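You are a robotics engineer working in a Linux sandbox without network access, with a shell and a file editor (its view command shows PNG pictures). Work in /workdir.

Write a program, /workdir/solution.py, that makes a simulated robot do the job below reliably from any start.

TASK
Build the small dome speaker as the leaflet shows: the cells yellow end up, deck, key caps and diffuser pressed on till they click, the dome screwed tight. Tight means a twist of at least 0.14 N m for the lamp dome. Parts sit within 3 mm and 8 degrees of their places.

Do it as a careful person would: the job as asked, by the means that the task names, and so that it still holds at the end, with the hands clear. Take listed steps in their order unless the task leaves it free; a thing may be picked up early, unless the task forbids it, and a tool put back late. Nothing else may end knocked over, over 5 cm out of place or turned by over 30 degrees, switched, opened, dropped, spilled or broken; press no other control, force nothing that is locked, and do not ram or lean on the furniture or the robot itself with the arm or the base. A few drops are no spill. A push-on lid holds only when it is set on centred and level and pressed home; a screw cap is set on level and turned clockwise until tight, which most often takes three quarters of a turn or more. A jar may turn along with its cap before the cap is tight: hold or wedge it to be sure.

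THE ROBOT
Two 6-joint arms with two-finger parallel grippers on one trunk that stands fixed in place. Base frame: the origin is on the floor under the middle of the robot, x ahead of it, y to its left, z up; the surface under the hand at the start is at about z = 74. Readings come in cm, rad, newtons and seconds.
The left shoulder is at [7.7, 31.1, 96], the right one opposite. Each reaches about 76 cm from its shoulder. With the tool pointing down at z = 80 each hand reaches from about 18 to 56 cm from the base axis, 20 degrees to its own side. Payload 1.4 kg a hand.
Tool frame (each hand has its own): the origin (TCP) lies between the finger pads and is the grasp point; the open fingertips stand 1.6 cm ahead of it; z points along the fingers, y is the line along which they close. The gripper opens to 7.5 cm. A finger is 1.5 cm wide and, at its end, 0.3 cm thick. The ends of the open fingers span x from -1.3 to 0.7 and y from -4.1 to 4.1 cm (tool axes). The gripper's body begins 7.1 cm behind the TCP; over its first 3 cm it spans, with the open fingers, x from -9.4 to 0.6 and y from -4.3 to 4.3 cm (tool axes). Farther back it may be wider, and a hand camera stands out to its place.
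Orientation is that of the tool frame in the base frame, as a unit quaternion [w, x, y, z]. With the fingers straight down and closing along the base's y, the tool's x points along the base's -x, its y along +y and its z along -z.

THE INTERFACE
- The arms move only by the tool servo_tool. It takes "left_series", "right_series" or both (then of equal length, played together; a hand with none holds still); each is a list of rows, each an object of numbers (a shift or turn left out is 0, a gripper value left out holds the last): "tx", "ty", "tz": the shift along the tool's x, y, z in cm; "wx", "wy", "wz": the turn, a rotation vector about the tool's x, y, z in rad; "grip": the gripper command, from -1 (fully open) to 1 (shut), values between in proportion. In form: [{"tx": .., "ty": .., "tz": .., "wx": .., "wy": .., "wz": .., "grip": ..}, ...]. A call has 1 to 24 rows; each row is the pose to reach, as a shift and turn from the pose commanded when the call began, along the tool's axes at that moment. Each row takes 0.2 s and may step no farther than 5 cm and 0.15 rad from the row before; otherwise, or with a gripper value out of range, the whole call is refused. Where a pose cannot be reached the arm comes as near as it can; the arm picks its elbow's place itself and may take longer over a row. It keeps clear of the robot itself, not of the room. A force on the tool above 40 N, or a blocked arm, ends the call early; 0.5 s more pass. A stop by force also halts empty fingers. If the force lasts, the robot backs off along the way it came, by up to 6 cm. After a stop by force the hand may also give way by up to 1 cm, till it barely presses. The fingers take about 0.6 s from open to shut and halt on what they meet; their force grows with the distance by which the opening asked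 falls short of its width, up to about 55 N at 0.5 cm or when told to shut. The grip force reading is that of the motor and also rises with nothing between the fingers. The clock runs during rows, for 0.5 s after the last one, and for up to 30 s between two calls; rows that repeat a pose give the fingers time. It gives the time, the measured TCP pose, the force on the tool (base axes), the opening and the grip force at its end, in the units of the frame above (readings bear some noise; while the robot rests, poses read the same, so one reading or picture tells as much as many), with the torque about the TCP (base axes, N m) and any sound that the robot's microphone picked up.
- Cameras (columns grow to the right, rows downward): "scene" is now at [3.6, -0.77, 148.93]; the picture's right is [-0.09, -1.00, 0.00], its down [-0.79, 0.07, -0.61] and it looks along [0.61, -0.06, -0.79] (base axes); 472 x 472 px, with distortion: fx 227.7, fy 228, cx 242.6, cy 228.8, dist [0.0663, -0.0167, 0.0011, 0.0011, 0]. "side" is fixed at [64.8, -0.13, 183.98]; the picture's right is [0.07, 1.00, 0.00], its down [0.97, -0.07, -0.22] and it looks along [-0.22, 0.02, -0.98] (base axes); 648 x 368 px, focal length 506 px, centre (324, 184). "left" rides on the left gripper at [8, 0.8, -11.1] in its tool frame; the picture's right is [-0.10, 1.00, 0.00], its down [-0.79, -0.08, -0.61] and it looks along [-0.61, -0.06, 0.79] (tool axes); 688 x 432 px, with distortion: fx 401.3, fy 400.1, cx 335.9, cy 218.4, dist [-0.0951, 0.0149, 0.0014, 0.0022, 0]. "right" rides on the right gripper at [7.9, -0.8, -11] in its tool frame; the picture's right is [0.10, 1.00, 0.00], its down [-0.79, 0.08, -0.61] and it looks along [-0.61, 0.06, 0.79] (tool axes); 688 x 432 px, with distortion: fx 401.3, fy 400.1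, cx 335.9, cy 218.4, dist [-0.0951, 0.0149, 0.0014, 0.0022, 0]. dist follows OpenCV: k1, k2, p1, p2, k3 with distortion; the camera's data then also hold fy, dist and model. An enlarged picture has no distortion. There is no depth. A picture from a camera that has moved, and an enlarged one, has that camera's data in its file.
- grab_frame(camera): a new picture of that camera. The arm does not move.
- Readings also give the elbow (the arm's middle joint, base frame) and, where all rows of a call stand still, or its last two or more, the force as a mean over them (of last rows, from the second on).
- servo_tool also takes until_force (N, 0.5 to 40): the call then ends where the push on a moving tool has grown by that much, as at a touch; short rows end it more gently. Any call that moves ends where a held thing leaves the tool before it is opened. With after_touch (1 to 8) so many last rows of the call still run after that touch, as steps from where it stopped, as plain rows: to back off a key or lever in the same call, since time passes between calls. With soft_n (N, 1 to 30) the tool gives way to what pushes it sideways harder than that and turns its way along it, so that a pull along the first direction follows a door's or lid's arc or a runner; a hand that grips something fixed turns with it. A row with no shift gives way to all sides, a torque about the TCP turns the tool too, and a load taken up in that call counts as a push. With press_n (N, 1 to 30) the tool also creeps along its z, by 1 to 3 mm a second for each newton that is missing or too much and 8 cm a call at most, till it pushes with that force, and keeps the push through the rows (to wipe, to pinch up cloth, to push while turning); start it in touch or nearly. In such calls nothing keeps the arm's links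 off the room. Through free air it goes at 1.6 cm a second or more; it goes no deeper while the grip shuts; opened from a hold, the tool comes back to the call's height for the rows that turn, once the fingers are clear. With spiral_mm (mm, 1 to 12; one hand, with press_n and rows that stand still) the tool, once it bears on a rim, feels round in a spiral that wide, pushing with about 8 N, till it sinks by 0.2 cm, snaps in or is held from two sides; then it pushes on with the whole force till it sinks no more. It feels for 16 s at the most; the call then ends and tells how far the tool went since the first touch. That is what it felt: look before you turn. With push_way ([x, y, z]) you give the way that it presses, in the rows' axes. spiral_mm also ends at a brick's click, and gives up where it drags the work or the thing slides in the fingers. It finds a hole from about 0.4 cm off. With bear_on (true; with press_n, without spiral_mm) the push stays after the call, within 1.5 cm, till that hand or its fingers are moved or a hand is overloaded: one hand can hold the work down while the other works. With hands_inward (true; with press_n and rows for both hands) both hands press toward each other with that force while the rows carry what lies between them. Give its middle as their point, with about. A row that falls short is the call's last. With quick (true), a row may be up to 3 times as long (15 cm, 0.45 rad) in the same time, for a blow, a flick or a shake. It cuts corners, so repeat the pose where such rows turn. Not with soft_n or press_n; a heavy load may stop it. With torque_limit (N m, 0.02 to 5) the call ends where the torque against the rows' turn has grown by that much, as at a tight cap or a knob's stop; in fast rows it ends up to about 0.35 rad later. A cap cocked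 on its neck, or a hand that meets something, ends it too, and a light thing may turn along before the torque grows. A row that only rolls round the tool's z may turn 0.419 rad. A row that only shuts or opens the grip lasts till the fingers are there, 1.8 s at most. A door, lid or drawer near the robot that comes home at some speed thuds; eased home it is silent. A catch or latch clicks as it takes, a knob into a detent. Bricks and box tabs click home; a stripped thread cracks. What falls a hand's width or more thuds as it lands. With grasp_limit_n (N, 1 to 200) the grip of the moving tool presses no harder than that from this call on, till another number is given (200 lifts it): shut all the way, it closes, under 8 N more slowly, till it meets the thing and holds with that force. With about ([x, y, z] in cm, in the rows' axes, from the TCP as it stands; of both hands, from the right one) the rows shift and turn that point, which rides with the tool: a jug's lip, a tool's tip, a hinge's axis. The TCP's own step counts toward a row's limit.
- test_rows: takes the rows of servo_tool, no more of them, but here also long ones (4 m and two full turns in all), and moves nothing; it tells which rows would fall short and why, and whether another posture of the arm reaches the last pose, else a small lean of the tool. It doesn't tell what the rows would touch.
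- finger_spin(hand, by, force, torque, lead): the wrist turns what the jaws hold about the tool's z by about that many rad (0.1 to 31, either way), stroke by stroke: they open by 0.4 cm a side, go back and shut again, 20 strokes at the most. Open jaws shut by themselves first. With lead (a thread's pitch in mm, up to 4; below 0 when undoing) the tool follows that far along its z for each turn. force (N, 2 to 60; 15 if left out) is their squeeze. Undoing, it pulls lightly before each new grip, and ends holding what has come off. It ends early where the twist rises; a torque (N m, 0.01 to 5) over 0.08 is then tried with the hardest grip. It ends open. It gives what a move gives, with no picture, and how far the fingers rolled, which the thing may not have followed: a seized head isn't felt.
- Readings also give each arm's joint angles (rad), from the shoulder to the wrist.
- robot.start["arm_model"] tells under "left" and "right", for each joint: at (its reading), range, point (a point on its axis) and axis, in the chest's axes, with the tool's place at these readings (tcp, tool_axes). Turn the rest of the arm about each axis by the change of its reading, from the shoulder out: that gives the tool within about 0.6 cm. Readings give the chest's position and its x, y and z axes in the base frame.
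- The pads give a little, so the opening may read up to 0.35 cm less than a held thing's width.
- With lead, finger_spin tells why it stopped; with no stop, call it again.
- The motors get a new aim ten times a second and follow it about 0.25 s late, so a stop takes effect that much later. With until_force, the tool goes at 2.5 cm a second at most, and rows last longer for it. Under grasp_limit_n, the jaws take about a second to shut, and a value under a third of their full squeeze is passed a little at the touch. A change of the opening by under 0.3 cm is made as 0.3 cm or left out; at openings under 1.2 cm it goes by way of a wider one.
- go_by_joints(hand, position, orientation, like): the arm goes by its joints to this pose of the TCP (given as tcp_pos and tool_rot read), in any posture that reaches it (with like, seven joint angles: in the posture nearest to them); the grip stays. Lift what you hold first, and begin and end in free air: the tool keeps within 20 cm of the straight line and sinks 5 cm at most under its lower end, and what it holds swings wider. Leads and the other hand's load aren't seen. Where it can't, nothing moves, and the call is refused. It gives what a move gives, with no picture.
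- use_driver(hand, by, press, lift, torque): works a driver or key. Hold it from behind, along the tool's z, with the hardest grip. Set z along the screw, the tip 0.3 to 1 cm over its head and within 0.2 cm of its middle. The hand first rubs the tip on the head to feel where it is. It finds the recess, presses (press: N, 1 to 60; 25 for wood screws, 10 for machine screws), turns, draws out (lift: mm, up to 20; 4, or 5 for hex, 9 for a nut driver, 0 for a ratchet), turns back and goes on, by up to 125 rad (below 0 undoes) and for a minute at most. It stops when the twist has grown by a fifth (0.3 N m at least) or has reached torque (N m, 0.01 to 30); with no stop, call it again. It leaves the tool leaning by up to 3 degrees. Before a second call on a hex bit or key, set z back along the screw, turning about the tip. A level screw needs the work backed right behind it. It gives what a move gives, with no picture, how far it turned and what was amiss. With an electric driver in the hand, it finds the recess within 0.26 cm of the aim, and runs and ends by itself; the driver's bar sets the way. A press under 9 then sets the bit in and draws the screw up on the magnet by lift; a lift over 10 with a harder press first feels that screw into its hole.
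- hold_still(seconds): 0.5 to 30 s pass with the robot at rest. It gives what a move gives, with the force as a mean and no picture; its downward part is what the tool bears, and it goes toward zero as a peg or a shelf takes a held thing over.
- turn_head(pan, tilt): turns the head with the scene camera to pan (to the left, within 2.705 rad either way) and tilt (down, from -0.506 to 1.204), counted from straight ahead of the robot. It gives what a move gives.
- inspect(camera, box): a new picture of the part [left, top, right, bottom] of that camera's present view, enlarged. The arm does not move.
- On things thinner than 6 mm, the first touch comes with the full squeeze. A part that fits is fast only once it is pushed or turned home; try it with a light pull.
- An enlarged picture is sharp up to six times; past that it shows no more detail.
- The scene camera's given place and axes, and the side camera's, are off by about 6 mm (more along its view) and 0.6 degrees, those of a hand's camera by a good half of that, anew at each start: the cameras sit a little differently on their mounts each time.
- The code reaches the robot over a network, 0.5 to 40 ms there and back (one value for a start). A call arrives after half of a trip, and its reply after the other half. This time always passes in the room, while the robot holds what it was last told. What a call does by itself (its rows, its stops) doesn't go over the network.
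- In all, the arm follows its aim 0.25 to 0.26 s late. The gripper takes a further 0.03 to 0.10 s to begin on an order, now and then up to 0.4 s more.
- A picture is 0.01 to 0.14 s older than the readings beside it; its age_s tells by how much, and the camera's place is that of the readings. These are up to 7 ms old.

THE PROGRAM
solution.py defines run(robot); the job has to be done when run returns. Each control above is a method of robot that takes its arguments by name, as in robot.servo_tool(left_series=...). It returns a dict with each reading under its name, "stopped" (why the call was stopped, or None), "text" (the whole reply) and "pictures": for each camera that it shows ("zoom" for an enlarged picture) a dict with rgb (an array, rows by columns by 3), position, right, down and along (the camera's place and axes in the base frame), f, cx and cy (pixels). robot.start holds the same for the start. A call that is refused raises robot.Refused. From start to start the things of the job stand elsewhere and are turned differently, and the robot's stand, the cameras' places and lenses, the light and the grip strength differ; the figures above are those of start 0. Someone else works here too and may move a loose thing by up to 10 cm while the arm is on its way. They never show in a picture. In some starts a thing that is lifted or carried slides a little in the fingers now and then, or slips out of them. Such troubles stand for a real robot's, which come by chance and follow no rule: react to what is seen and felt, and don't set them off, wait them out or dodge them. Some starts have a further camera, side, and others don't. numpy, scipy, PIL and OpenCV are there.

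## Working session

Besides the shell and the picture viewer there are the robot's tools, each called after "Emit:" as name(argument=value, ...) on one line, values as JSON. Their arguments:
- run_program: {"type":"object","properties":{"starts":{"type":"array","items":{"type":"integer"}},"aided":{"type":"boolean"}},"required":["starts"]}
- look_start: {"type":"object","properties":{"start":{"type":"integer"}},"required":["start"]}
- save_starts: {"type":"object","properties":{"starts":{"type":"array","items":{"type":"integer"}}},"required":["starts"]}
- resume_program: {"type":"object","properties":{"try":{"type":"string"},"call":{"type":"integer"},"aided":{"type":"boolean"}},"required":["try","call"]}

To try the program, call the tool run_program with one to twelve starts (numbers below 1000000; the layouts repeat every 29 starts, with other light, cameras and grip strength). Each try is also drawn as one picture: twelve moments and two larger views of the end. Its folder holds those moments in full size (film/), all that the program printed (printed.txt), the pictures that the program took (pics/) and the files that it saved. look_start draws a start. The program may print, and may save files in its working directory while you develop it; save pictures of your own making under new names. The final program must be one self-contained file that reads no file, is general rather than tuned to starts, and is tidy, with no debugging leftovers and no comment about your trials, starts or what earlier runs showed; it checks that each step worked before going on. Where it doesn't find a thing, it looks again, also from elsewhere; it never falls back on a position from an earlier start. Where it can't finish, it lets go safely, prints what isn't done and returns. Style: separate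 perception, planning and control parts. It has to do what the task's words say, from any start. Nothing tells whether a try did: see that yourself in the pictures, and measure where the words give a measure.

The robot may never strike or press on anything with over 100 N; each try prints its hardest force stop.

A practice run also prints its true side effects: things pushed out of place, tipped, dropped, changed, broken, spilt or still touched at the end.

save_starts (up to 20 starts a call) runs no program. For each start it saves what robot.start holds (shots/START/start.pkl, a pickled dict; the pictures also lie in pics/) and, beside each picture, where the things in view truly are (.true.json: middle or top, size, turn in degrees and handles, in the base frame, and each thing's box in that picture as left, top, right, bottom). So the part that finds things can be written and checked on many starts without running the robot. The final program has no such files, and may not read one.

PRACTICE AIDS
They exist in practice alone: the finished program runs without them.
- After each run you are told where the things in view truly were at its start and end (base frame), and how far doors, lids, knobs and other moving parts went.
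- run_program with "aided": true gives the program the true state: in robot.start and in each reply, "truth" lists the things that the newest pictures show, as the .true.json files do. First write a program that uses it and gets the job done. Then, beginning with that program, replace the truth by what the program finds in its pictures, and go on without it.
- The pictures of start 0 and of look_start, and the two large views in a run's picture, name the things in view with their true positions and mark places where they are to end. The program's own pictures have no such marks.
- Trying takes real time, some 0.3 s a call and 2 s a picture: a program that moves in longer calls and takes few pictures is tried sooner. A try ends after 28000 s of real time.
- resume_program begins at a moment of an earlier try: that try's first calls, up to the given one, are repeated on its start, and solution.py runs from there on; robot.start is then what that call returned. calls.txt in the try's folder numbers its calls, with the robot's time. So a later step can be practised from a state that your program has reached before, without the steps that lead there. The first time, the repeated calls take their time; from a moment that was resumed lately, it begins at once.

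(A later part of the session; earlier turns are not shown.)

```bash
cd /workdir; ls -la src dev runs | head -100; wc -l src/*.py; cat src/00_head.py src/05_kin.py
```

```text
dev:
total 260
drwxr-xr-x 2 agent agent   4096 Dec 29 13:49 .
drwxr-xr-x 8 agent agent   4096 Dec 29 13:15 ..
-rw-r--r-- 1 agent agent    620 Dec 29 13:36 an1.py
-rw-r--r-- 1 agent agent   2230 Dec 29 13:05 base.py
-rw-r--r-- 1 agent agent 188436 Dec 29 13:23 cal1.pkl
-rw-r--r-- 1 agent agent   1001 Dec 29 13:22 cal1.py
-rw-r--r-- 1 agent agent   1686 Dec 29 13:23 cal2.py
-rw-r--r-- 1 agent agent    961 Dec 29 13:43 col.py
-rw-r--r-- 1 agent agent   6847 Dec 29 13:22 dims.py
-rw-r--r-- 1 agent agent   3074 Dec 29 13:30 exp1.py
-rw-r--r-- 1 agent agent    824 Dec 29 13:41 exp2.py
-rw-r--r-- 1 agent agent    946 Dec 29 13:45 find1.py
-rw-r--r-- 1 agent agent   1366 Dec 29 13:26 fing.py
-rw-r--r-- 1 agent agent   3511 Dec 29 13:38 fing2.py
-rw-r--r-- 1 agent agent   1852 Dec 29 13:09 kin.py
-rw-r--r-- 1 agent agent   1016 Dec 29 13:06 mont.py
-rw-r--r-- 1 agent agent   2937 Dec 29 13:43 tk.py
-rw-r--r-- 1 agent agent   1250 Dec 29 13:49 tk2.py

runs:
total 88
drwxr-xr-x 22 agent agent 4096 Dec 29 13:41 .
drwxr-xr-x  8 agent agent 4096 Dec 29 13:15 ..
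drwxr-xr-x  4 agent agent 4096 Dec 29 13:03 002_start0
drwxr-xr-x  4 agent agent 4096 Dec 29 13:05 003_start7
drwxr-xr-x  4 agent agent 4096 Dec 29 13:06 004_start7
drwxr-xr-x  4 agent agent 4096 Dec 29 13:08 005_start7
drwxr-xr-x  4 agent agent 4096 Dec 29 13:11 006_start0
drwxr-xr-x  4 agent agent 4096 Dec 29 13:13 007_start0
drwxr-xr-x  4 agent agent 4096 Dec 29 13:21 008_start14
drwxr-xr-x  4 agent agent 4096 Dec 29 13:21 008_start18
drwxr-xr-x  4 agent agent 4096 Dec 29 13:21 008_start2
drwxr-xr-x  4 agent agent 4096 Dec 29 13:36 009_start0
drwxr-xr-x  4 agent agent 4096 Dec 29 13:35 009_start1
drwxr-xr-x  4 agent agent 4096 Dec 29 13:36 009_start2
drwxr-xr-x  4 agent agent 4096 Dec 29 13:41 010_start1
drwxr-xr-x  4 agent agent 4096 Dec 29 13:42 010_start11
drwxr-xr-x  4 agent agent 4096 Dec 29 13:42 010_start13
drwxr-xr-x  4 agent agent 4096 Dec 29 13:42 010_start17
drwxr-xr-x  4 agent agent 4096 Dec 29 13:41 010_start4
drwxr-xr-x  4 agent agent 4096 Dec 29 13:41 010_start5
drwxr-xr-x  4 agent agent 4096 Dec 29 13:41 010_start6
drwxr-xr-x  4 agent agent 4096 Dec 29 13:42 010_start8

src:
total 92
drwxr-xr-x 2 agent agent  4096 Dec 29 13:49 .
drwxr-xr-x 8 agent agent  4096 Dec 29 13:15 ..
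-rw-r--r-- 1 agent agent  3042 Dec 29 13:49 00_head.py
-rw-r--r-- 1 agent agent  2725 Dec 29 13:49 05_kin.py
-rw-r--r-- 1 agent agent  8733 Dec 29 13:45 10_shape.py
-rw-r--r-- 1 agent agent  4134 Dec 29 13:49 15_parts.py
-rw-r--r-- 1 agent agent  3505 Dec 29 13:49 16_specs.py
-rw-r--r-- 1 agent agent  9377 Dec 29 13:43 20_view.py
-rw-r--r-- 1 agent agent  8900 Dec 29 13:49 22_fit.py
-rw-r--r-- 1 agent agent 12717 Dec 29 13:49 25_world.py
-rw-r--r-- 1 agent agent 10364 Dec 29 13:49 30_plan.py
  103 src/00_head.py
   52 src/05_kin.py
  168 src/10_shape.py
   86 src/15_parts.py
   67 src/16_specs.py
  184 src/20_view.py
  157 src/22_fit.py
  264 src/25_world.py
  208 src/30_plan.py
 1289 total
"""Builds the small dome speaker of the leaflet with two arms.

The file has five parts: geometry helpers, the shapes of the parts, perception,
motion planning and arm control, and the assembly itself.
Lengths are in cm, angles in rad, poses are 4 x 4 matrices.
"""
from dataclasses import dataclass
from itertools import product

import cv2
import numpy as np
from scipy.spatial import ConvexHull
from scipy.spatial.distance import cdist
from scipy.spatial.transform import Rotation

DEG = np.pi / 180


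# ======================================================================
# Geometry helpers
# ======================================================================

def rot(vector):
    return cv2.Rodrigues(np.array(vector, float))[0]


def rotvec(matrix):
    skew = 0.5 * np.array([matrix[2, 1] - matrix[1, 2], matrix[0, 2] - matrix[2, 0], matrix[1, 0] - matrix[0, 1]])
    sine, cosine = np.sqrt(skew @ skew), 0.5 * (matrix[0, 0] + matrix[1, 1] + matrix[2, 2] - 1)
    if cosine < -0.9:
        return Rotation.from_matrix(matrix).as_rotvec()
    return skew * np.arctan2(sine, cosine) / max(sine, 1e-12)


def pose(position=(0, 0, 0), rotation=None):
    out = np.eye(4)
    out[:3, 3] = position
    if rotation is not None:
        out[:3, :3] = rotation
    return out


def upright(x, y, z, yaw=0.0):
    return pose((x, y, z), rot((0, 0, yaw)))


def inverse(frame):
    return pose(-frame[:3, :3].T @ frame[:3, 3], frame[:3, :3].T)


def apply(frame, points):
    return np.asarray(points, float) @ frame[:3, :3].T + frame[:3, 3]


def shifted(frame, shift):
    """The frame moved along the axes of its parent."""
    return pose(frame[:3, 3] + shift, frame[:3, :3])


def nudged(frame, step):
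    """The frame shifted (step[:3]) and turned (step[3:]) along its own axes."""
    return frame @ pose(step[:3], rot(step[3:]))


def difference(frame, other):
    """The step that nudges frame into other."""
    between = inverse(frame) @ other
    return np.r_[between[:3, 3], rotvec(between[:3, :3])]


def unit(vectors):
    vectors = np.asarray(vectors, float)
    return vectors / (np.linalg.norm(vectors, axis=-1, keepdims=True) + 1e-12)


def wrap(angle):
    return (angle + np.pi) % (2 * np.pi) - np.pi


def yaw_of(frame):
    return float(np.arctan2(frame[1, 0] - frame[0, 1], frame[0, 0] + frame[1, 1]))


def lean_of(frame):
    return float(np.arccos(np.clip(frame[2, 2], -1, 1)))


def turn_between(a, b):
    """The shortest rotation that takes direction a to direction b."""
    a, b = unit(a), unit(b)
    axis = np.cross(a, b)
    return rot(unit(axis) * np.arctan2(np.linalg.norm(axis), a @ b))


def variances(*sigmas):
    return np.diag(np.square(sigmas, dtype=float))


def spread_about(frame, pivot, sigmas):
    """Covariance along a frame's own axes of shifts along, and turns about a pivot in, its parent's axes."""
    back = frame[:3, :3].T
    carry = np.block([[back, back @ np.cross(np.eye(3), frame[:3, 3] - pivot).T], [np.zeros((3, 3)), back]])
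    return carry @ variances(*sigmas) @ carry.T


def hand_rotation(heading, tilt):
    """Fingers down with their jaws level, leaning forward by tilt toward heading; the camera is behind them."""
    return rot((0, 0, heading)) @ np.diag([-1.0, 1.0, -1.0]) @ rot((0, -tilt, 0))


class Kinematics:
    """The six joints of one arm, from the model that the robot gives."""

    JOINTS = [0, 1, 3, 4, 5, 6]

    def __init__(self, start, side):
        model = start["arm_model"][side]
        chest = pose(start["chest position"], np.transpose(start["chest axes"]))
        self.zero = np.array(model["at"], float)[self.JOINTS]
        self.limits = np.array(model["range"], float)[self.JOINTS]
        self.points = apply(chest, model["point"])[self.JOINTS]
        self.axes = unit(np.array(model["axis"]) @ chest[:3, :3].T)[self.JOINTS]
        tool = chest @ pose(model["tcp"], np.transpose(model["tool_axes"]))
        self.tool = pose(tool[:3, 3], Rotation.from_matrix(tool[:3, :3]).as_matrix())
        self.base = self.points[0, :2]

    def forward(self, joints):
        """The tool's pose, its Jacobian (base axes) and the places of the joints."""
        turn, shift, axes, points = np.eye(3), np.zeros(3), np.empty((6, 3)), np.empty((6, 3))
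        for i, angle in enumerate(joints - self.zero):
            axes[i], points[i] = turn @ self.axes[i], turn @ self.points[i] + shift
            turn = turn @ rot(self.axes[i] * angle)
            shift = points[i] - turn @ self.points[i]
        tool = pose(shift, turn) @ self.tool
        return tool, np.vstack([np.cross(axes, tool[:3, 3] - points).T, axes.T]), points

    def bearing(self, position):
        return float(np.arctan2(position[1] - self.base[1], position[0] - self.base[0]))

    def solve(self, target, joints=None):
        """Joint angles for a tool pose, elbow up, or None. They may lie outside the limits."""
        if joints is None:
            swing = self.axes[0, 2] * (self.bearing(target[:3, 3]) - self.bearing(self.tool[:3, 3]))
            joints = np.array([self.zero[0] + swing, 0.6, 1.2, 1.1, 1.57, 0.0])
            joints[5] = difference(self.forward(joints)[0], target)[5] * (self.axes[5] @ self.tool[:3, 2])
        scale = np.array([1, 1, 1, 20, 20, 20.0])
        for _ in range(25):
            tool, jacobian, _ = self.forward(joints)
            miss = scale * np.r_[target[:3, 3] - tool[:3, 3], rotvec(target[:3, :3] @ tool[:3, :3].T)]
            if miss @ miss < 1e-6:
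                return np.r_[joints[:5], wrap(joints[5])]
            jacobian = jacobian * scale[:, None]
            step = np.linalg.solve(jacobian.T @ jacobian + 0.3 * np.eye(6), jacobian.T @ miss)
            joints = joints + step * min(1.0, 0.5 / np.abs(step).max())
        return None
```

```bash
cd /workdir; cat src/10_shape.py src/15_parts.py src/16_specs.py
```

```text
# ======================================================================
# Shapes
# ======================================================================

# Rough looks of the materials (RGB); "any" is a surface of unknown look.
COLOURS = {
    "any": (128, 128, 128), "dark": (42, 43, 47), "black": (25, 26, 26), "slate": (56, 58, 64),
    "white": (150, 148, 142), "steel": (110, 107, 95), "zinc": (75, 72, 61),
    "green": (22, 88, 47), "blue": (38, 58, 100), "yellow": (155, 120, 28),
    "orange": (120, 67, 25), "red": (125, 30, 25), "purple": (68, 54, 98),
    "cyan": (28, 105, 120), "lime": (40, 130, 60), "pink": (125, 45, 100),
    "finger": (45, 43, 42), "ground": (145, 135, 118),
}
COLOUR_ID = {name: index for index, name in enumerate(COLOURS)}
UNKNOWN, GROUND = COLOUR_ID["any"], COLOUR_ID["ground"]


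class Shape:
    """A rigid thing made of turned profiles and convex blocks, in its own frame."""

    def __init__(self):
        self.cones = []    # cx, cy, r0, z0, r1, z1, colour, drilled, weight
        self.rings = []    # cx, cy, r, z, outward r, outward z, weight
        self.blocks = []   # (planes, colour)
        self.lines = []    # (start, end, outward direction, weight)
        self.holes = []    # cx, cy, r
        self.radius = self.height = 0.0

    def turned(self, profile, at=(0, 0), drilled=False, weight=1.0):
        """Adds a body of revolution.

        The profile lists (r, z, colour up to the next point[, weight of the edge]) and
        runs outward along the bottom, up the outside and inward along the top.
        """
        points = np.array([p[:2] for p in profile], float)
        self.radius = max(self.radius, np.hypot(*at) + points[:, 0].max())
        self.height = max(self.height, points[:, 1].max())
        steps = np.diff(points, axis=0)
        normals = unit(np.c_[steps[:, 1], -steps[:, 0]])
        for i in range(len(steps)):
            self.cones.append((*at, *points[i], *points[i + 1], COLOUR_ID[profile[i][2]], drilled, weight))
        for i, (r, z) in enumerate(points):
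            outward = unit(normals[max(i - 1, 0)] + normals[min(i, len(steps) - 1)])
            ring_weight = weight * (profile[i][3] if len(profile[i]) > 3 else 1.0)
            if r > 0 and ring_weight > 0:
                self.rings.append((*at, r, z, *outward, ring_weight))
        return self

    def hole(self, at, radius, bottom, top, colour):
        self.holes.append((*at, radius))
        return self.turned([(radius, top, colour), (radius, bottom, colour, 0.5)], at)

    def block(self, corners, colour, edges=(), weight=1.0):
        corners = np.asarray(corners, float)
        self.radius = max(self.radius, np.hypot(*corners[:, :2].T).max())
        self.height = max(self.height, corners[:, 2].max())
        planes = np.unique(np.round(ConvexHull(corners).equations, 5), axis=0)
        self.blocks.append((planes, COLOUR_ID[colour]))
        for i, j in edges:
            middle = (corners[i] + corners[j]) / 2
            touching = np.abs(planes[:, :3] @ middle + planes[:, 3]) < 1e-3
            if touching.any():
                self.lines.append((corners[i], corners[j], unit(planes[touching, :3].sum(0)), weight))
        return self

    def box(self, at, half, bottom, top, colour, weight=1.0):
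        corners = [(at[0] + sx * half[0], at[1] + sy * half[1], z)
                   for z in (top, bottom) for sx, sy in ((1, 1), (-1, 1), (-1, -1), (1, -1))]
        edges = [(i, (i + 1) % 4) for i in range(4)]
        if top - bottom > 0.3:
            edges += [(i, i + 4) for i in range(4)] + [(i + 4, (i + 1) % 4 + 4) for i in range(4)]
        return self.block(corners, colour, edges, weight)

    def core(self):
        """The turned bodies on the axis alone, which look the same at every heading."""
        core = Shape()
        core.cones, core.rings = ([row for row in rows if row[0] == row[1] == 0] for rows in (self.cones, self.rings))
        core.radius, core.height = self.radius, max(ring[3] for ring in core.rings)
        return core

    def main_colour(self):
        _, _, r0, z0, r1, z1, colours, _, _ = np.array(self.cones, float).T
        return int(np.bincount(colours.astype(int), (r0 + r1) * np.hypot(r1 - r0, z1 - z0))[1:].argmax()) + 1

    def corners(self):
        """Points on the rims of a cylinder around the shape."""
        angles = np.arange(12) * np.pi / 6
        return np.array([(self.radius * np.cos(a), self.radius * np.sin(a), z)
                         for a in angles for z in (0, self.height)])

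    def cast(self, eye, rays):
        """For rays eye + t * ray: the t of the first hit (inf for none) and the colour there."""
        best = np.full(len(rays), np.inf)
        colour = np.full(len(rays), GROUND)
        if self.cones:
            hits, colours = self._cast_cones(eye, rays)
            first = hits.argmin(1)
            best = hits[np.arange(len(rays)), first]
            colour = np.where(np.isfinite(best), colours[first], GROUND)
        for planes, block_colour in self.blocks:
            slope = rays @ planes[:, :3].T
            slope = np.where(np.abs(slope) < 1e-9, 1e-9, slope)
            t = -(planes[:, :3] @ eye + planes[:, 3]) / slope
            enter = np.where(slope < 0, t, -np.inf).max(1)
            leave = np.where(slope > 0, t, np.inf).min(1)
            hit = (enter < leave) & (enter > 0) & (enter < best)
            best = np.where(hit, enter, best)
            colour = np.where(hit, block_colour, colour)
        return best, colour

    def _cast_cones(self, eye, rays):
        cx, cy, r0, z0, r1, z1, colours, drilled, _ = np.array(self.cones, float).T
        dx, dy, dz = (rays[:, i:i + 1] for i in range(3))
        ox, oy, flat = eye[0] - cx, eye[1] - cy, np.abs(z1 - z0) < 1e-6
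        slope = (r1 - r0) / np.where(flat, 1.0, z1 - z0)
        radius = r0 + slope * (eye[2] - z0)
        a = dx * dx + dy * dy - (slope * dz) ** 2
        b = ox * dx + oy * dy - radius * slope * dz
        c = ox * ox + oy * oy - radius * radius
        hits = np.full(a.shape, np.inf)
        with np.errstate(invalid="ignore", divide="ignore"):
            root = np.sqrt(b * b - a * c)
            for sign in (-1, 1):
                t = np.where(flat, (z0 - eye[2]) / dz, (-b + sign * root) / a)
                z, r = eye[2] + t * dz, np.hypot(ox + t * dx, oy + t * dy)
                inside = np.where(flat, (r - r0) * (r - r1) <= 0, (z - z0) * (z - z1) <= 0) & (t > 0)
                for hx, hy, hr in self.holes:
                    inside &= (drilled == 0) | (np.hypot(eye[0] + t * dx - hx, eye[1] + t * dy - hy) > hr)
                hits = np.where(inside & (t < hits), t, hits)
        return hits, colours.astype(int)

    def edges(self, eye, spacing):
        """Samples of all edges and outlines seen from eye, hidden ones included.

        Returns points, directions along the edge, outward directions, weights and edge numbers.
        """
        runs = []
        for cx, cy, r, z, out_r, out_z, weight in self.rings:
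            count = int(np.clip(2 * np.pi * r / spacing, 10, 160))
            angle = np.arange(count) * 2 * np.pi / count
            c, s, one = np.cos(angle), np.sin(angle), np.ones(count)
            runs.append((np.c_[cx + r * c, cy + r * s, z * one], np.c_[-s, c, 0 * one],
                         np.c_[out_r * c, out_r * s, out_z * one], weight * one))
        for start, end, outward, weight in self.lines + self._outlines(eye):
            count = int(np.clip(np.linalg.norm(end - start) / spacing, 1, 60))
            share = (np.arange(count)[:, None] + 0.5) / count
            runs.append((start + share * (end - start), np.tile(unit(end - start), (count, 1)),
                         np.tile(outward, (count, 1)), np.full(count, weight)))
        numbers = np.concatenate([np.full(len(run[0]), i) for i, run in enumerate(runs)])
        return (*(np.concatenate(column) for column in zip(*runs)), numbers)

    def _outlines(self, eye):
        lines = []
        for cx, cy, r0, z0, r1, z1, _, _, weight in self.cones:
            if z1 - z0 < 0.12 or weight == 0:
                continue
            out_r, out_z = unit((z1 - z0, r0 - r1))
            cosine = (r0 - out_z * (eye[2] - z0) / out_r) / (np.hypot(eye[0] - cx, eye[1] - cy) + 1e-9)
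            if abs(cosine) >= 1:
                continue
            for sign in (-1, 1):
                angle = np.arctan2(eye[1] - cy, eye[0] - cx) + sign * np.arccos(cosine)
                c, s = np.cos(angle), np.sin(angle)
                lines.append((np.array([cx + r0 * c, cy + r0 * s, z0]), np.array([cx + r1 * c, cy + r1 * s, z1]),
                              np.array([out_r * c, out_r * s, out_z]), weight))
        return lines


TABLE, TRAY_FLOOR, TRAY_RIM = 74.0, 0.4, 1.4
POST_X, POST_TOP, SHOULDER = 3.2, 10.5, 5.48
CUP_X, CUP_Y, CUP_TOP, FOOT_FLOOR, FOOT_LEDGE = 1.35, -2.0, 3.22, 1.82, 1.0
STEM_X, STEM_Y, DECK_FLOOR, DECK_SEAT = 1.9, -3.29, 1.0, 9.6


def foot_shape():
    shape = Shape().turned([(0, 0.4, "dark"), (4.68, 0.4, "dark", 0.6), (4.68, FOOT_LEDGE, "dark"),
                            (4.33, FOOT_LEDGE, "dark", 0.5), (4.33, 1.6, "dark"),
                            (4.13, FOOT_FLOOR, "dark"), (0, FOOT_FLOOR, "dark")])
    for side in (-1, 1):
        shape.turned([(0.58, FOOT_FLOOR, "dark"), (0.58, SHOULDER, "dark"), (0.29, SHOULDER, "steel"),
                      (0.29, 10.38, "any"), (0.16, POST_TOP, "any"), (0, POST_TOP, "any")], (side * POST_X, 0))
        shape.turned([(1.285, FOOT_FLOOR, "white"), (1.285, CUP_TOP, "white"), (1.03, CUP_TOP, "white"),
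                      (0.91, 3.1, "any"), (0.91, FOOT_FLOOR, "dark")], (side * CUP_X, CUP_Y))
    return shape


def cell_shape():
    return Shape().turned([(0, 0, "blue"), (0.875, 0, "blue"), (0.875, 2.7, "yellow"), (0.89, 3.35, "yellow"),
                           (0.35, 3.35, "any"), (0.35, 3.45, "any"), (0, 3.45, "any")])


def board_shape():
    shape = Shape().turned([(0, 0, "green"), (4, 0, "green", 0.5), (4, 0.16, "green"), (0, 0.16, "green")],
                           drilled=True)
    for side in (-1, 1):
        shape.hole((side * POST_X, 0), 0.35, 0, 0.16, "green")
    shape.box((0, 0), (0.92, 0.93), 0.16, 1.5, "steel", 0.5)
    for at, half in (((-0.2, -2.56), (0.59, 0.45)), ((-2.24, -1.56), (0.35, 0.25)),
                     ((1.86, -1.56), (0.25, 0.45)), ((0, 2.3), (0.5, 0.3))):
        shape.box(at, half, 0.16, 0.28, "black")
    return shape


def spacer_shape():
    return Shape().turned([(0.34, 0, "orange"), (0.645, 0, "orange"), (0.645, 1.6, "orange"),
                           (0.42, 1.6, "orange"), (0.34, 1.52, "orange"), (0.34, 0, "orange", 0)])


def driver_shape():
    shape = Shape().turned([(0, 0, "zinc"), (4, 0, "zinc", 0.5), (4, 0.3, "zinc"), (2.5, 0.3, "any"),
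                            (1.6, 1.06, "black", 0), (1.69, 1.06, "black"), (1.69, 1.95, "black"),
                            (0, 1.95, "black")], drilled=True)
    for side in (-1, 1):
        shape.hole((side * POST_X, 0), 0.34, 0, 0.3, "zinc")
    return shape


def grille_shape():
    return Shape().turned([(4.4, 0, "slate"), (4.7, 0, "slate"), (4.7, 9, "slate"), (4.4, 9, "slate"),
                           (4.4, 0, "slate", 0)])


def deck_shape():
    top = DECK_FLOOR
    shape = Shape().turned([(0, 0, "dark"), (4.3, 0, "dark", 0.3), (4.3, 0.4, "dark", 0), (4.7, 0.4, "dark"),
                            (4.7, top, "dark"), (2.45, top, "dark"), (2.45, 2.0, "dark"), (2.35, 2.1, "dark"),
                            (2.1, 2.1, "dark"), (2.1, top, "dark"), (0.29, top, "dark"), (0.29, 1.8, "dark"),
                            (0.22, 1.87, "dark"), (0, 1.87, "dark")], drilled=True)
    for side, colour in ((-1, "red"), (1, "yellow")):
        shape.hole((side * POST_X, 0), 0.34, 0, top, "dark")
        shape.turned([(0.2, top, colour), (0.2, 1.5, colour), (0.14, 1.56, colour), (0, 1.56, colour)],
                     (side * STEM_X, STEM_Y))
    for i, colour in enumerate(("red", "orange", "yellow", "lime", "cyan", "blue", "purple", "pink")):
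        at = 1.65 * np.array([np.cos(i * np.pi / 4), np.sin(i * np.pi / 4)])
        shape.box(at, (0.22, 0.22), top, top + 0.06, colour)
    return shape


def cap_shape(colour):
    return Shape().turned([(0, 0, colour), (0.595, 0, colour), (0.595, 1.0, colour), (0.5, 1.1, colour),
                           (0, 1.1, colour)])


def diffuser_shape():
    return Shape().turned([(0, 0, "white"), (1.1, 0, "white"), (1.1, 2.6, "white", 0.2), (0.6, 3.8, "white"),
                           (0, 3.8, "white")])


def dome_shape():
    crown = [(2.73 * np.cos(a), 3.67 + 2.73 * np.sin(a), "purple", 0) for a in np.linspace(0, np.pi / 2, 9)]
    return Shape().turned([(0, 0, "purple"), (2.78, 0, "purple"), (2.78, 1.2, "purple", 0.3),
                           (2.73, 1.2, "purple", 0)] + crown)


# A finger in the tool's frame, from its tip up: z, x of its slanted edge, and how far its inner
# and outer faces lie beyond the opening. Its straight edge is at x = FINGER_BACK.
FINGER = np.array([(1.55, -0.5, -0.04, 0.26), (-1.1, -2.92, 0.04, 0.72), (-3.5, -5.12, 0.2, 1.72),
                   (-5.0, -7.2, 0.3, 2.7), (-6.9, -9.4, 0.3, 2.9)])
FINGER_BACK, FINGER_TIP, FULL_GAP = 0.6, 1.55, 7.5


def fingers_shape(gap):
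    shape = Shape()
    for side in (-1, 1):
        for level in range(len(FINGER) - 1):
            corners = [(x, side * (gap / 2 + y), z) for z, front, inner, outer in FINGER[level:level + 2]
                       for x, y in ((FINGER_BACK, inner), (FINGER_BACK, outer), (front, outer), (front, inner))]
            edges = [(i, i + 4) for i in range(4)] * (level < 2) + [(i, (i + 1) % 4) for i in range(4)] * (level < 1)
            shape.block(corners, "finger", edges)
    return shape


@dataclass
class Design:
    """What is known of a part beforehand, in its own frame."""

    name: str
    shape: Shape
    solids: list            # x, y, inner radius, outer radius, bottom, top
    width: float            # between the jaws
    grip_height: float      # of the fingertips
    seat: tuple = (0, 0, 0)  # in the foot's frame
    entry: float = 0.0      # how far over its seat it meets what guides it
    keyed: bool = False     # its heading matters
    clicks: bool = False


def designs():
    """The parts in the leaflet's order."""
    board_top = SHOULDER + 0.16
    deck_top = DECK_SEAT + DECK_FLOOR
    foot = [(0, 0, 0, 4.7, 0, FOOT_FLOOR)]
    for side in (-1, 1):
        foot += [(side * POST_X, 0, 0, 0.58, 0, SHOULDER), (side * POST_X, 0, 0, 0.29, 0, POST_TOP),
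                 (side * CUP_X, CUP_Y, 0, 1.29, 0, CUP_TOP)]
    deck = [(0, 0, 0, 4.7, 0, DECK_FLOOR), (0, 0, 2.1, 2.45, 0, 2.1), (0, 0, 0, 0.29, 0, 1.87)]
    deck += [(side * STEM_X, STEM_Y, 0, 0.2, 0, 1.56) for side in (-1, 1)]
    return [
        Design("foot", foot_shape(), foot, 0.58, 8.0, keyed=True),
        *[Design("cell", cell_shape(), [(0, 0, 0, 0.88, 0, 3.45)], 1.75, 2.0,
                 (side * CUP_X, CUP_Y, FOOT_FLOOR), CUP_TOP - FOOT_FLOOR) for side in (-1, 1)],
        Design("board", board_shape(), [(0, 0, 0, 4, 0, 0.2), (0, 0, 0, 0.95, 0, 1.5)], 1.85, 0.5,
               (0, 0, SHOULDER), POST_TOP - SHOULDER, keyed=True),
        *[Design("spacer", spacer_shape(), [(0, 0, 0, 0.645, 0, 1.6)], 1.29, 0.45,
                 (side * POST_X, 0, board_top), POST_TOP - board_top) for side in (-1, 1)],
        Design("driver", driver_shape(), [(0, 0, 0, 4, 0, 0.3), (0, 0, 0, 1.69, 0, 1.95)], 3.38, 1.05,
               (0, 0, board_top + 1.6), POST_TOP - board_top - 1.6, keyed=True),
        Design("grille", grille_shape(), [(0, 0, 4.4, 4.7, 0, 9)], 0.3, 7.3,
               (0, 0, FOOT_LEDGE), FOOT_FLOOR - FOOT_LEDGE),
        Design("deck", deck_shape(), deck, 4.9, 1.25, (0, 0, DECK_SEAT), POST_TOP - DECK_SEAT,
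               keyed=True, clicks=True),
        *[Design(colour + " key cap", cap_shape(colour), [(0, 0, 0, 0.6, 0, 1.1)], 1.19, 0.3,
                 (side * STEM_X, STEM_Y, deck_top), 0.56, clicks=True)
          for side, colour in ((-1, "red"), (1, "yellow"))],
        Design("diffuser", diffuser_shape(), [(0, 0, 0, 1.1, 0, 3.8)], 2.2, 1.4, (0, 0, deck_top), 0.87,
               clicks=True),
        Design("dome", dome_shape(), [(0, 0, 0, 2.78, 0, 5.2), (0, 0, 0, 1.9, 0, 6.4)], 5.46, 1.6,
               (0, 0, deck_top), 1.1),
    ]
```

```bash
cd /workdir; cat src/20_view.py src/22_fit.py
```

```text
# ======================================================================
# Perception
# ======================================================================

OPPONENTS = np.array([[1 / 3, 1 / 3, 1 / 3], [1.3, -1.3, 0], [0.5, 0.5, -1]], np.float32)


def tone(rgb):
    """Log brightness and two colour contrasts, which shadows hardly change."""
    return np.log(np.asarray(rgb, np.float32) + 10) @ OPPONENTS.T


TONES = tone(list(COLOURS.values()))


class View:
    """One picture with its lens; frame is the camera's pose in the base frame as it is read."""

    def __init__(self, picture):
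        self.rgb = picture["rgb"]
        self.height, self.width = self.rgb.shape[:2]
        self.focal = np.array([picture["f"], picture.get("fy", picture["f"])], float)
        self.centre = np.array([picture["cx"], picture["cy"]], float) - 0.5
        self.dist = np.array(picture.get("dist", np.zeros(5)), float)
        axes = np.c_[picture["right"], picture["down"], picture["along"]]
        self.frame = pose(picture["position"], rot(rotvec(axes)))
        self._blurred = {}

    def project(self, points):
        """Pixels of points given in the camera's frame."""
        points = np.asarray(points, float)
        depth = np.maximum(points[..., 2], 0.1)
        x, y = np.clip(points[..., 0] / depth, -2, 2), np.clip(points[..., 1] / depth, -2, 2)
        k1, k2, p1, p2, k3 = self.dist
        r2 = np.minimum(x * x + y * y, 2.5)
        gain = 1 + r2 * (k1 + r2 * (k2 + r2 * k3))
        bent = np.stack([x * gain + 2 * p1 * x * y + p2 * (r2 + 2 * x * x),
                         y * gain + p1 * (r2 + 2 * y * y) + 2 * p2 * x * y], -1)
        return bent * self.focal + self.centre

    def rays(self, pixels):
        """Directions in the camera's frame, scaled to unit depth."""
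        pixels = np.asarray(pixels, float)
        rays = np.ones(pixels.shape[:-1] + (3,))
        rays[..., :2] = (pixels - self.centre) / self.focal
        for _ in range(6 if self.dist.any() else 0):
            rays[..., :2] += (pixels - self.project(rays)) / self.focal
        return rays

    def contains(self, pixels, margin=3):
        return ((pixels >= margin) & (pixels <= np.array([self.width, self.height]) - 1 - margin)).all(-1)

    def blurred(self, blur):
        if blur not in self._blurred:
            self._blurred[blur] = cv2.GaussianBlur(self.rgb.astype(np.float32), (0, 0), blur)
        return self._blurred[blur]

    def grain(self, blur):
        """The edge strength below which a peak may be mere noise."""
        if ("grain", blur) not in self._blurred:
            steps = np.linalg.norm(np.diff(tone(self.blurred(blur)[::4]), axis=1), axis=-1)
            self._blurred["grain", blur] = 0.03 + 3.5 * np.hypot(blur, 1.0) * float(np.median(steps))
        return self._blurred["grain", blur]

    def sample(self, pixels, blur):
        return self._read(self.blurred(blur), pixels)

    def tones(self, pixels, blur):
        if ("tones", blur) not in self._blurred:
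            self._blurred["tones", blur] = tone(self.blurred(blur))
        return self._read(self._blurred["tones", blur], pixels)

    @staticmethod
    def _read(image, pixels):
        flat = pixels.reshape(len(pixels), -1, 2).astype(np.float32)
        values = cv2.remap(image, flat, None, cv2.INTER_LINEAR, borderMode=cv2.BORDER_REPLICATE)
        return values.reshape(pixels.shape[:-1] + (3,))


def cast_scene(bodies, rays):
    """First hits of camera rays among (shape, pose in the camera's frame) pairs."""
    best, colour = np.full(len(rays), np.inf), np.full(len(rays), GROUND)
    for shape, frame in bodies:
        t, found = shape.cast(inverse(frame)[:3, 3], rays @ frame[:3, :3])
        colour = np.where(t < best, found, colour)
        best = np.minimum(t, best)
    return best, colour


class Outline:
    """The edges of a shape that a view should show, with the contrast expected across each."""

    def __init__(self, view, shape, frame, others=(), spacing=7.0):
        self.view = view
        pixel = max(frame[2, 3], 5.0) / view.focal[0]
        points, along, outward, weights, numbers = shape.edges(inverse(frame)[:3, 3], spacing * pixel)
        bodies = [(shape, frame), *others]
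        placed = apply(frame, points)
        keep = (placed[:, 2] > 2) & view.contains(view.project(placed))
        keep[keep] = cast_scene(bodies, apply(frame, points + 0.012 * outward)[keep])[0] > 0.998
        self.points, self.along = points[keep], along[keep]
        self.weights, self.numbers = weights[keep], numbers[keep]
        self.count = len(self.points)
        if not self.count:
            return
        pixels, normals = self.place(frame)
        sides = [cast_scene(bodies, view.rays(pixels + s * 1.5 * normals)) for s in (-1, 1)]
        (depth_a, colour_a), (depth_b, colour_b) = sides
        contrast = TONES[colour_b] - TONES[colour_a]
        size = np.linalg.norm(contrast, axis=1)
        known = (colour_a != UNKNOWN) & (colour_b != UNKNOWN) & (size > 0.4)
        self.contrast = unit(contrast) * known[:, None]
        step = np.abs(np.minimum(depth_a, 1e3) - np.minimum(depth_b, 1e3)) > 0.25 + 6 * pixel
        self.weights = self.weights * np.where(known, 1.0, np.where(step | (colour_a != colour_b), 0.6, 0.3))

    def place(self, frame):
        """Pixels of the samples and the edge normals there."""
        pixels = self.view.project(apply(frame, self.points))
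        tangents = unit(self.view.project(apply(frame, self.points + 0.01 * self.along)) - pixels)
        return pixels, np.c_[tangents[:, 1], -tangents[:, 0]]

    def response(self, gradients):
        """How well tone gradients (samples x ... x 3) match the expected contrasts."""
        contrast = self.contrast.reshape((self.count,) + (1,) * (gradients.ndim - 2) + (3,))
        size = np.linalg.norm(gradients, axis=-1)
        signed = np.maximum((gradients * contrast).sum(-1), 0.25 * size)
        return np.where(contrast.any(-1), signed, size)

    def profiles(self, frame, reach, blur):
        """Edge strength along each normal, averaged over a short stretch of the edge."""
        pixels, normals = self.place(frame)
        stride = max(1.0, 0.7 * blur)
        count = int(np.ceil(reach / stride)) + 2
        offsets = np.arange(-count, count + 1) * stride
        tangents = np.c_[-normals[:, 1], normals[:, 0]]
        grid = (pixels[:, None, None] + offsets[None, :, None, None] * normals[:, None, None]
                + np.array([-2.0, 0.0, 2.0])[None, None, :, None] * tangents[:, None, None])
        values = self.view.sample(grid, blur).mean(2)
        # The logarithm draws an edge toward its dark side, so the finest search does without it.
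        values = tone(values) if reach > 6 else values / (values.mean(1, keepdims=True) + 10) @ OPPONENTS.T
        gradients = (values[:, 2:] - values[:, :-2]) * np.hypot(blur, 1.0) / stride
        return offsets[1:-1], self.response(gradients) * self.view.contains(grid[:, 1:-1, 1], 1)

    def peaks(self, frame, reach, blur, keep):
        """For each sample the offsets of the strongest edges along its normal and a trust in each."""
        offsets, strength = self.profiles(frame, reach, blur)
        left, middle, right = strength[:, :-2], strength[:, 1:-1], strength[:, 2:]
        heights = middle * ((middle >= left) & (middle > right))
        best = np.argsort(-heights, 1)[:, :keep]
        a, b, c, height = (np.take_along_axis(x, best, 1) for x in (left, middle, right, heights))
        fraction = np.clip(0.5 * (a - c) / np.minimum(a - 2 * b + c, -1e-6), -0.5, 0.5)
        floor = self.view.grain(blur)
        trust = height ** 2 / (height ** 2 + floor ** 2) * (0.5 + 0.5 * height / (height + 0.2))
        return offsets[1:-1][best] + fraction * (offsets[1] - offsets[0]), trust

    def slopes(self, frame):
        """Motion of each sample along its normal per step of the shape along its own axes."""
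        pixels, normals = self.place(frame)
        moved = [self.view.project(apply(nudged(frame, 1e-4 * step), self.points)) for step in np.eye(6)]
        return np.stack([((m - pixels) * normals).sum(1) for m in moved], 1) / 1e-4


def descend(outline, frame, prior, reach, blur, steps, widths):
    """Pulls each trial step onto the nearby edges; returns the best step, its score and its information.

    prior is (step to the expected pose, information about it), both along the shape's axes.
    """
    offsets, trust = outline.peaks(frame, reach, blur, 5 if reach > 6 else 2)
    slopes, (expected, certainty) = outline.slopes(frame), prior
    for width in widths:
        miss = offsets[None] - (steps @ slopes.T)[..., None]
        merit = trust[None] * np.exp(-0.5 * (miss / width) ** 2)
        best = merit.argmax(2)[..., None]
        weights = np.take_along_axis(merit, best, 2)[..., 0] * outline.weights
        miss = np.take_along_axis(miss, best, 2)[..., 0]
        information = (slopes.T[None] * weights[:, None]) @ slopes / max(width, 1.0) ** 2
        pull = (weights * miss) @ slopes / max(width, 1.0) ** 2 + (expected - steps) @ certainty
        steps = steps + np.linalg.solve(information + certainty, pull[..., None])[..., 0]
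    stray = steps - expected
    scores = weights.sum(1) - 0.5 * ((stray @ certainty) * stray).sum(1)
    winner = scores.argmax()
    return steps[winner], scores[winner], information[winner]


class Match:
    """A shape laid onto a picture: its pose in the camera's frame and how well it agrees."""

    def __init__(self, view, shape, frame, spread, others=()):
        """Looks for the shape near frame; spread is the covariance of that guess along its own axes."""
        self.view, self.shape, self.others = view, shape, others
        self.frame, self.score, self.samples, self.information = frame, 0.0, 0.0, np.zeros((6, 6))
        certainty, random = np.linalg.inv(spread), np.random.default_rng(0)
        outline = Outline(view, shape, frame, others)
        if outline.count < 12:
            return
        slopes = outline.slopes(frame)
        doubt = 3 * np.sqrt(np.percentile(((slopes @ spread) * slopes).sum(1), 90))
        if doubt > 24:
            self._slide(spread)
        for reach, blur, trials, widths in ((24, 1.5, 150, (5, 4, 3, 3, 2, 2, 1.5, 1.5)),
                                            (10, 1.2, 60, (3, 2, 2, 1.5, 1.2, 1.2)), (4, 1.0, 1, (1.5, 1, 1, 1))):
            if reach > max(10, 2.4 * doubt):
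                continue
            if self.frame is not frame:
                outline = Outline(view, shape, self.frame, others)
            if outline.count < 12:
                return
            slopes = outline.slopes(self.frame)
            scatter = np.linalg.inv(slopes.T @ slopes * 6 / (outline.count * (0.45 * reach) ** 2) + certainty)
            steps = random.normal(size=(trials, 6)) @ np.linalg.cholesky(scatter).T
            steps[0] = 0
            prior = difference(self.frame, frame), certainty
            step, score, self.information = descend(outline, self.frame, prior, reach, blur, steps, widths)
            self.frame = nudged(self.frame, step)
        self.samples = outline.weights.sum()
        self.score = score / self.samples

    def _slide(self, spread):
        """Moves the shape across the picture to where its edges and colours agree best."""
        middle = np.array([0, 0, self.shape.height / 2])
        here = self.view.project(apply(self.frame, middle))
        slopes = np.array([self.view.project(apply(nudged(self.frame, 1e-4 * step), middle)) - here
                           for step in np.eye(6)]).T / 1e-4
        scatter = slopes @ spread @ slopes.T + 9 * np.eye(2)
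        shifts, scores = slide_scores(self.view, self.shape, self.frame, self.others,
                                      min(3.5 * np.sqrt(np.diag(scatter).max()), 260))
        scores -= 0.005 * ((shifts @ np.linalg.inv(scatter)) * shifts).sum(1)
        self.frame = nudged(self.frame, spread @ slopes.T @ np.linalg.solve(scatter, shifts[scores.argmax()]))

    def merit(self):
        return self.score * min(1.0, 0.1 + 1.2 * self.colour_score())

    def colour_score(self):
        pixels, colours = surface_samples(self.view, self.shape, self.frame, self.others)
        return float(colour_agreement(self.view.tones(pixels, 1.0), colours).mean()) if len(pixels) else 0.5


def surface_samples(view, shape, frame, others, count=40):
    """Pixels that should show the shape, with the colour of each."""
    corners = view.project(apply(frame, shape.corners()))
    grid = np.meshgrid(*np.linspace(corners.min(0), corners.max(0), 18).T)
    pixels = np.stack(grid, -1).reshape(-1, 2)
    pixels = pixels[view.contains(pixels)]
    rays = view.rays(pixels)
    depth, colours = cast_scene([(shape, frame)], rays)
    keep = np.flatnonzero((depth < cast_scene(others, rays)[0]) & (colours != UNKNOWN))
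    keep = np.random.default_rng(0).permutation(keep)[:count]
    return pixels[keep], colours[keep]


def colour_agreement(tones, colours):
    """From 0 to 1, for tones (samples x ... x 3) against one colour for each sample."""
    expected = TONES[colours].reshape((len(colours),) + (1,) * (tones.ndim - 2) + (3,))
    vivid = np.linalg.norm(expected[..., 1:], axis=-1)
    hue = expected[..., 1:] / (vivid[..., None] + 1e-6)
    miss = tones - expected
    fading = (miss[..., 1:] * hue).sum(-1)
    turning = miss[..., 1] * hue[..., 1] - miss[..., 2] * hue[..., 0]
    return np.exp(-0.5 * ((miss[..., 0] / 0.8) ** 2 + (fading / (0.18 + 0.32 * vivid)) ** 2
                          + (turning / (0.17 + 0.08 * vivid)) ** 2))


def slide_scores(view, shape, frame, others, reach):
    """Shifts of the shape's image by up to reach pixels, and how well the picture agrees with each."""
    size = view.focal[0] * shape.radius / max(frame[2, 3], 5.0)
    blur = float(np.clip(np.round(size / 16), 2, 4))
    line = np.arange(-np.ceil(reach / blur), np.ceil(reach / blur) + 1) * blur
    shifts = np.stack(np.meshgrid(line, line), -1).reshape(-1, 2).astype(np.float32)
    scores = np.zeros(len(shifts))
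    outline = Outline(view, shape, frame, others, spacing=float(np.clip(size / 4, 4, 24)))
    if outline.count:
        pixels, normals = outline.place(frame)
        across, along = (view.tones((pixels + blur * way)[:, None] + shifts, blur)
                         - view.tones((pixels - blur * way)[:, None] + shifts, blur)
                         for way in (normals, normals[:, ::-1] * (1, -1)))
        strength = np.maximum(outline.response(across) - np.linalg.norm(along, axis=-1), 0)
        half = np.where(outline.contrast.any(1), 0.2, 0.06)[:, None]
        scores += outline.weights @ (strength / (strength + half)) / outline.weights.sum()
    pixels, colours = surface_samples(view, shape, frame, others)
    if len(pixels):
        scores += 0.5 * colour_agreement(view.tones(pixels[:, None] + shifts, blur), colours).mean(0)
    return shifts, scores


def search_table(views, shape, rests, keyed, others):
    """Matches of a shape anywhere on the table, the best first, each with its pose in the base frame.

    views are (view, camera pose) pairs, rests the poses in which the shape may rest on the origin of
    the table top, and others the (shape, pose) pairs of the things that are known to be there.
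    """
    seeds = [seed for x in np.arange(24, 72, 9.0) for y in np.arange(-66, 56, 9.0)
             for seed in _seeds(views, shape.core(), rests, np.array([x, y, TABLE]))]
    taken = [(apply(place, (0, 0, other.height / 2))[:2], other.radius) for other, place in others]
    matches = []
    for _, place, view, camera in sorted(seeds, key=lambda seed: -seed[0]):
        middle = apply(place, (0, 0, shape.height / 2))[:2]
        if len(matches) == 7 or any(np.hypot(*(middle - at)) < 0.7 * (radius + shape.radius) for at, radius in taken):
            continue
        if all(np.linalg.norm((place - other)[:3, 3]) > 0.7 or place[:3, 2] @ other[:3, 2] < 0.95
               for _, other in matches):
            hiding = [(other, inverse(camera) @ other_place) for other, other_place in others]
            match = _match_any_heading(view, shape, inverse(camera) @ place, keyed, hiding)
            matches.append((match, camera @ match.frame))
    return sorted(matches, key=lambda entry: -entry[0].merit())


def _seeds(views, shape, rests, spot):
    """The likeliest places of a round shape within a few cm of a spot on the table."""
    def offside(entry):
        pixel = entry[0].project(apply(inverse(entry[1]), spot + (0, 0, shape.height / 2)))
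        return np.abs(2 * pixel / (entry[0].width, entry[0].height) - 1).max()

    view, camera = min(views, key=offside)
    square = np.stack(np.meshgrid(*[np.linspace(-5.5, 5.5, 28)] * 2, [min(shape.height, 2) / 2]), -1)
    pixels = view.project(apply(inverse(camera), spot + square.reshape(1, -1, 3)))
    agreement = colour_agreement(view.tones(pixels, 1.0), np.array([shape.main_colour()]))
    if offside((view, camera)) > 1.1 or agreement.max() < 0.6:
        return
    for rest in rests:
        place = shifted(rest, spot)
        frame, middle = inverse(camera) @ place, apply(place, (0, 0, shape.height / 2))
        scale = view.focal[0] / frame[2, 3]
        shifts, scores = slide_scores(view, shape, frame, (), 5.2 * scale)
        for _ in range(2):
            best = shifts[scores.argmax()]
            ray = camera[:3, :3] @ view.rays(view.project(apply(inverse(camera), middle)) + best)
            found = camera[:3, 3] + ray * (middle[2] - camera[2, 3]) / ray[2]
            yield scores.max(), shifted(place, found - middle), view, camera
            scores = scores * (np.linalg.norm(shifts - best, axis=1) > 1.5 * shape.radius * scale)


def _match_any_heading(view, shape, frame, keyed, others):
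    match = Match(view, shape.core(), frame, variances(0.3, 0.3, 0.3, 0.03, 0.03, 0.1), others)
    if not keyed:
        return match
    trials = [match.frame @ upright(0, 0, 0, yaw * DEG) for yaw in range(0, 360, 10 if match.score > 0.35 else 120)]
    trials.sort(key=lambda trial: -slide_scores(view, shape, trial, others, 2)[1].max())
    return max((Match(view, shape, trial, variances(0.2, 0.2, 0.2, 0.02, 0.02, 0.08), others)
                for trial in trials[:4]), key=Match.merit)
```

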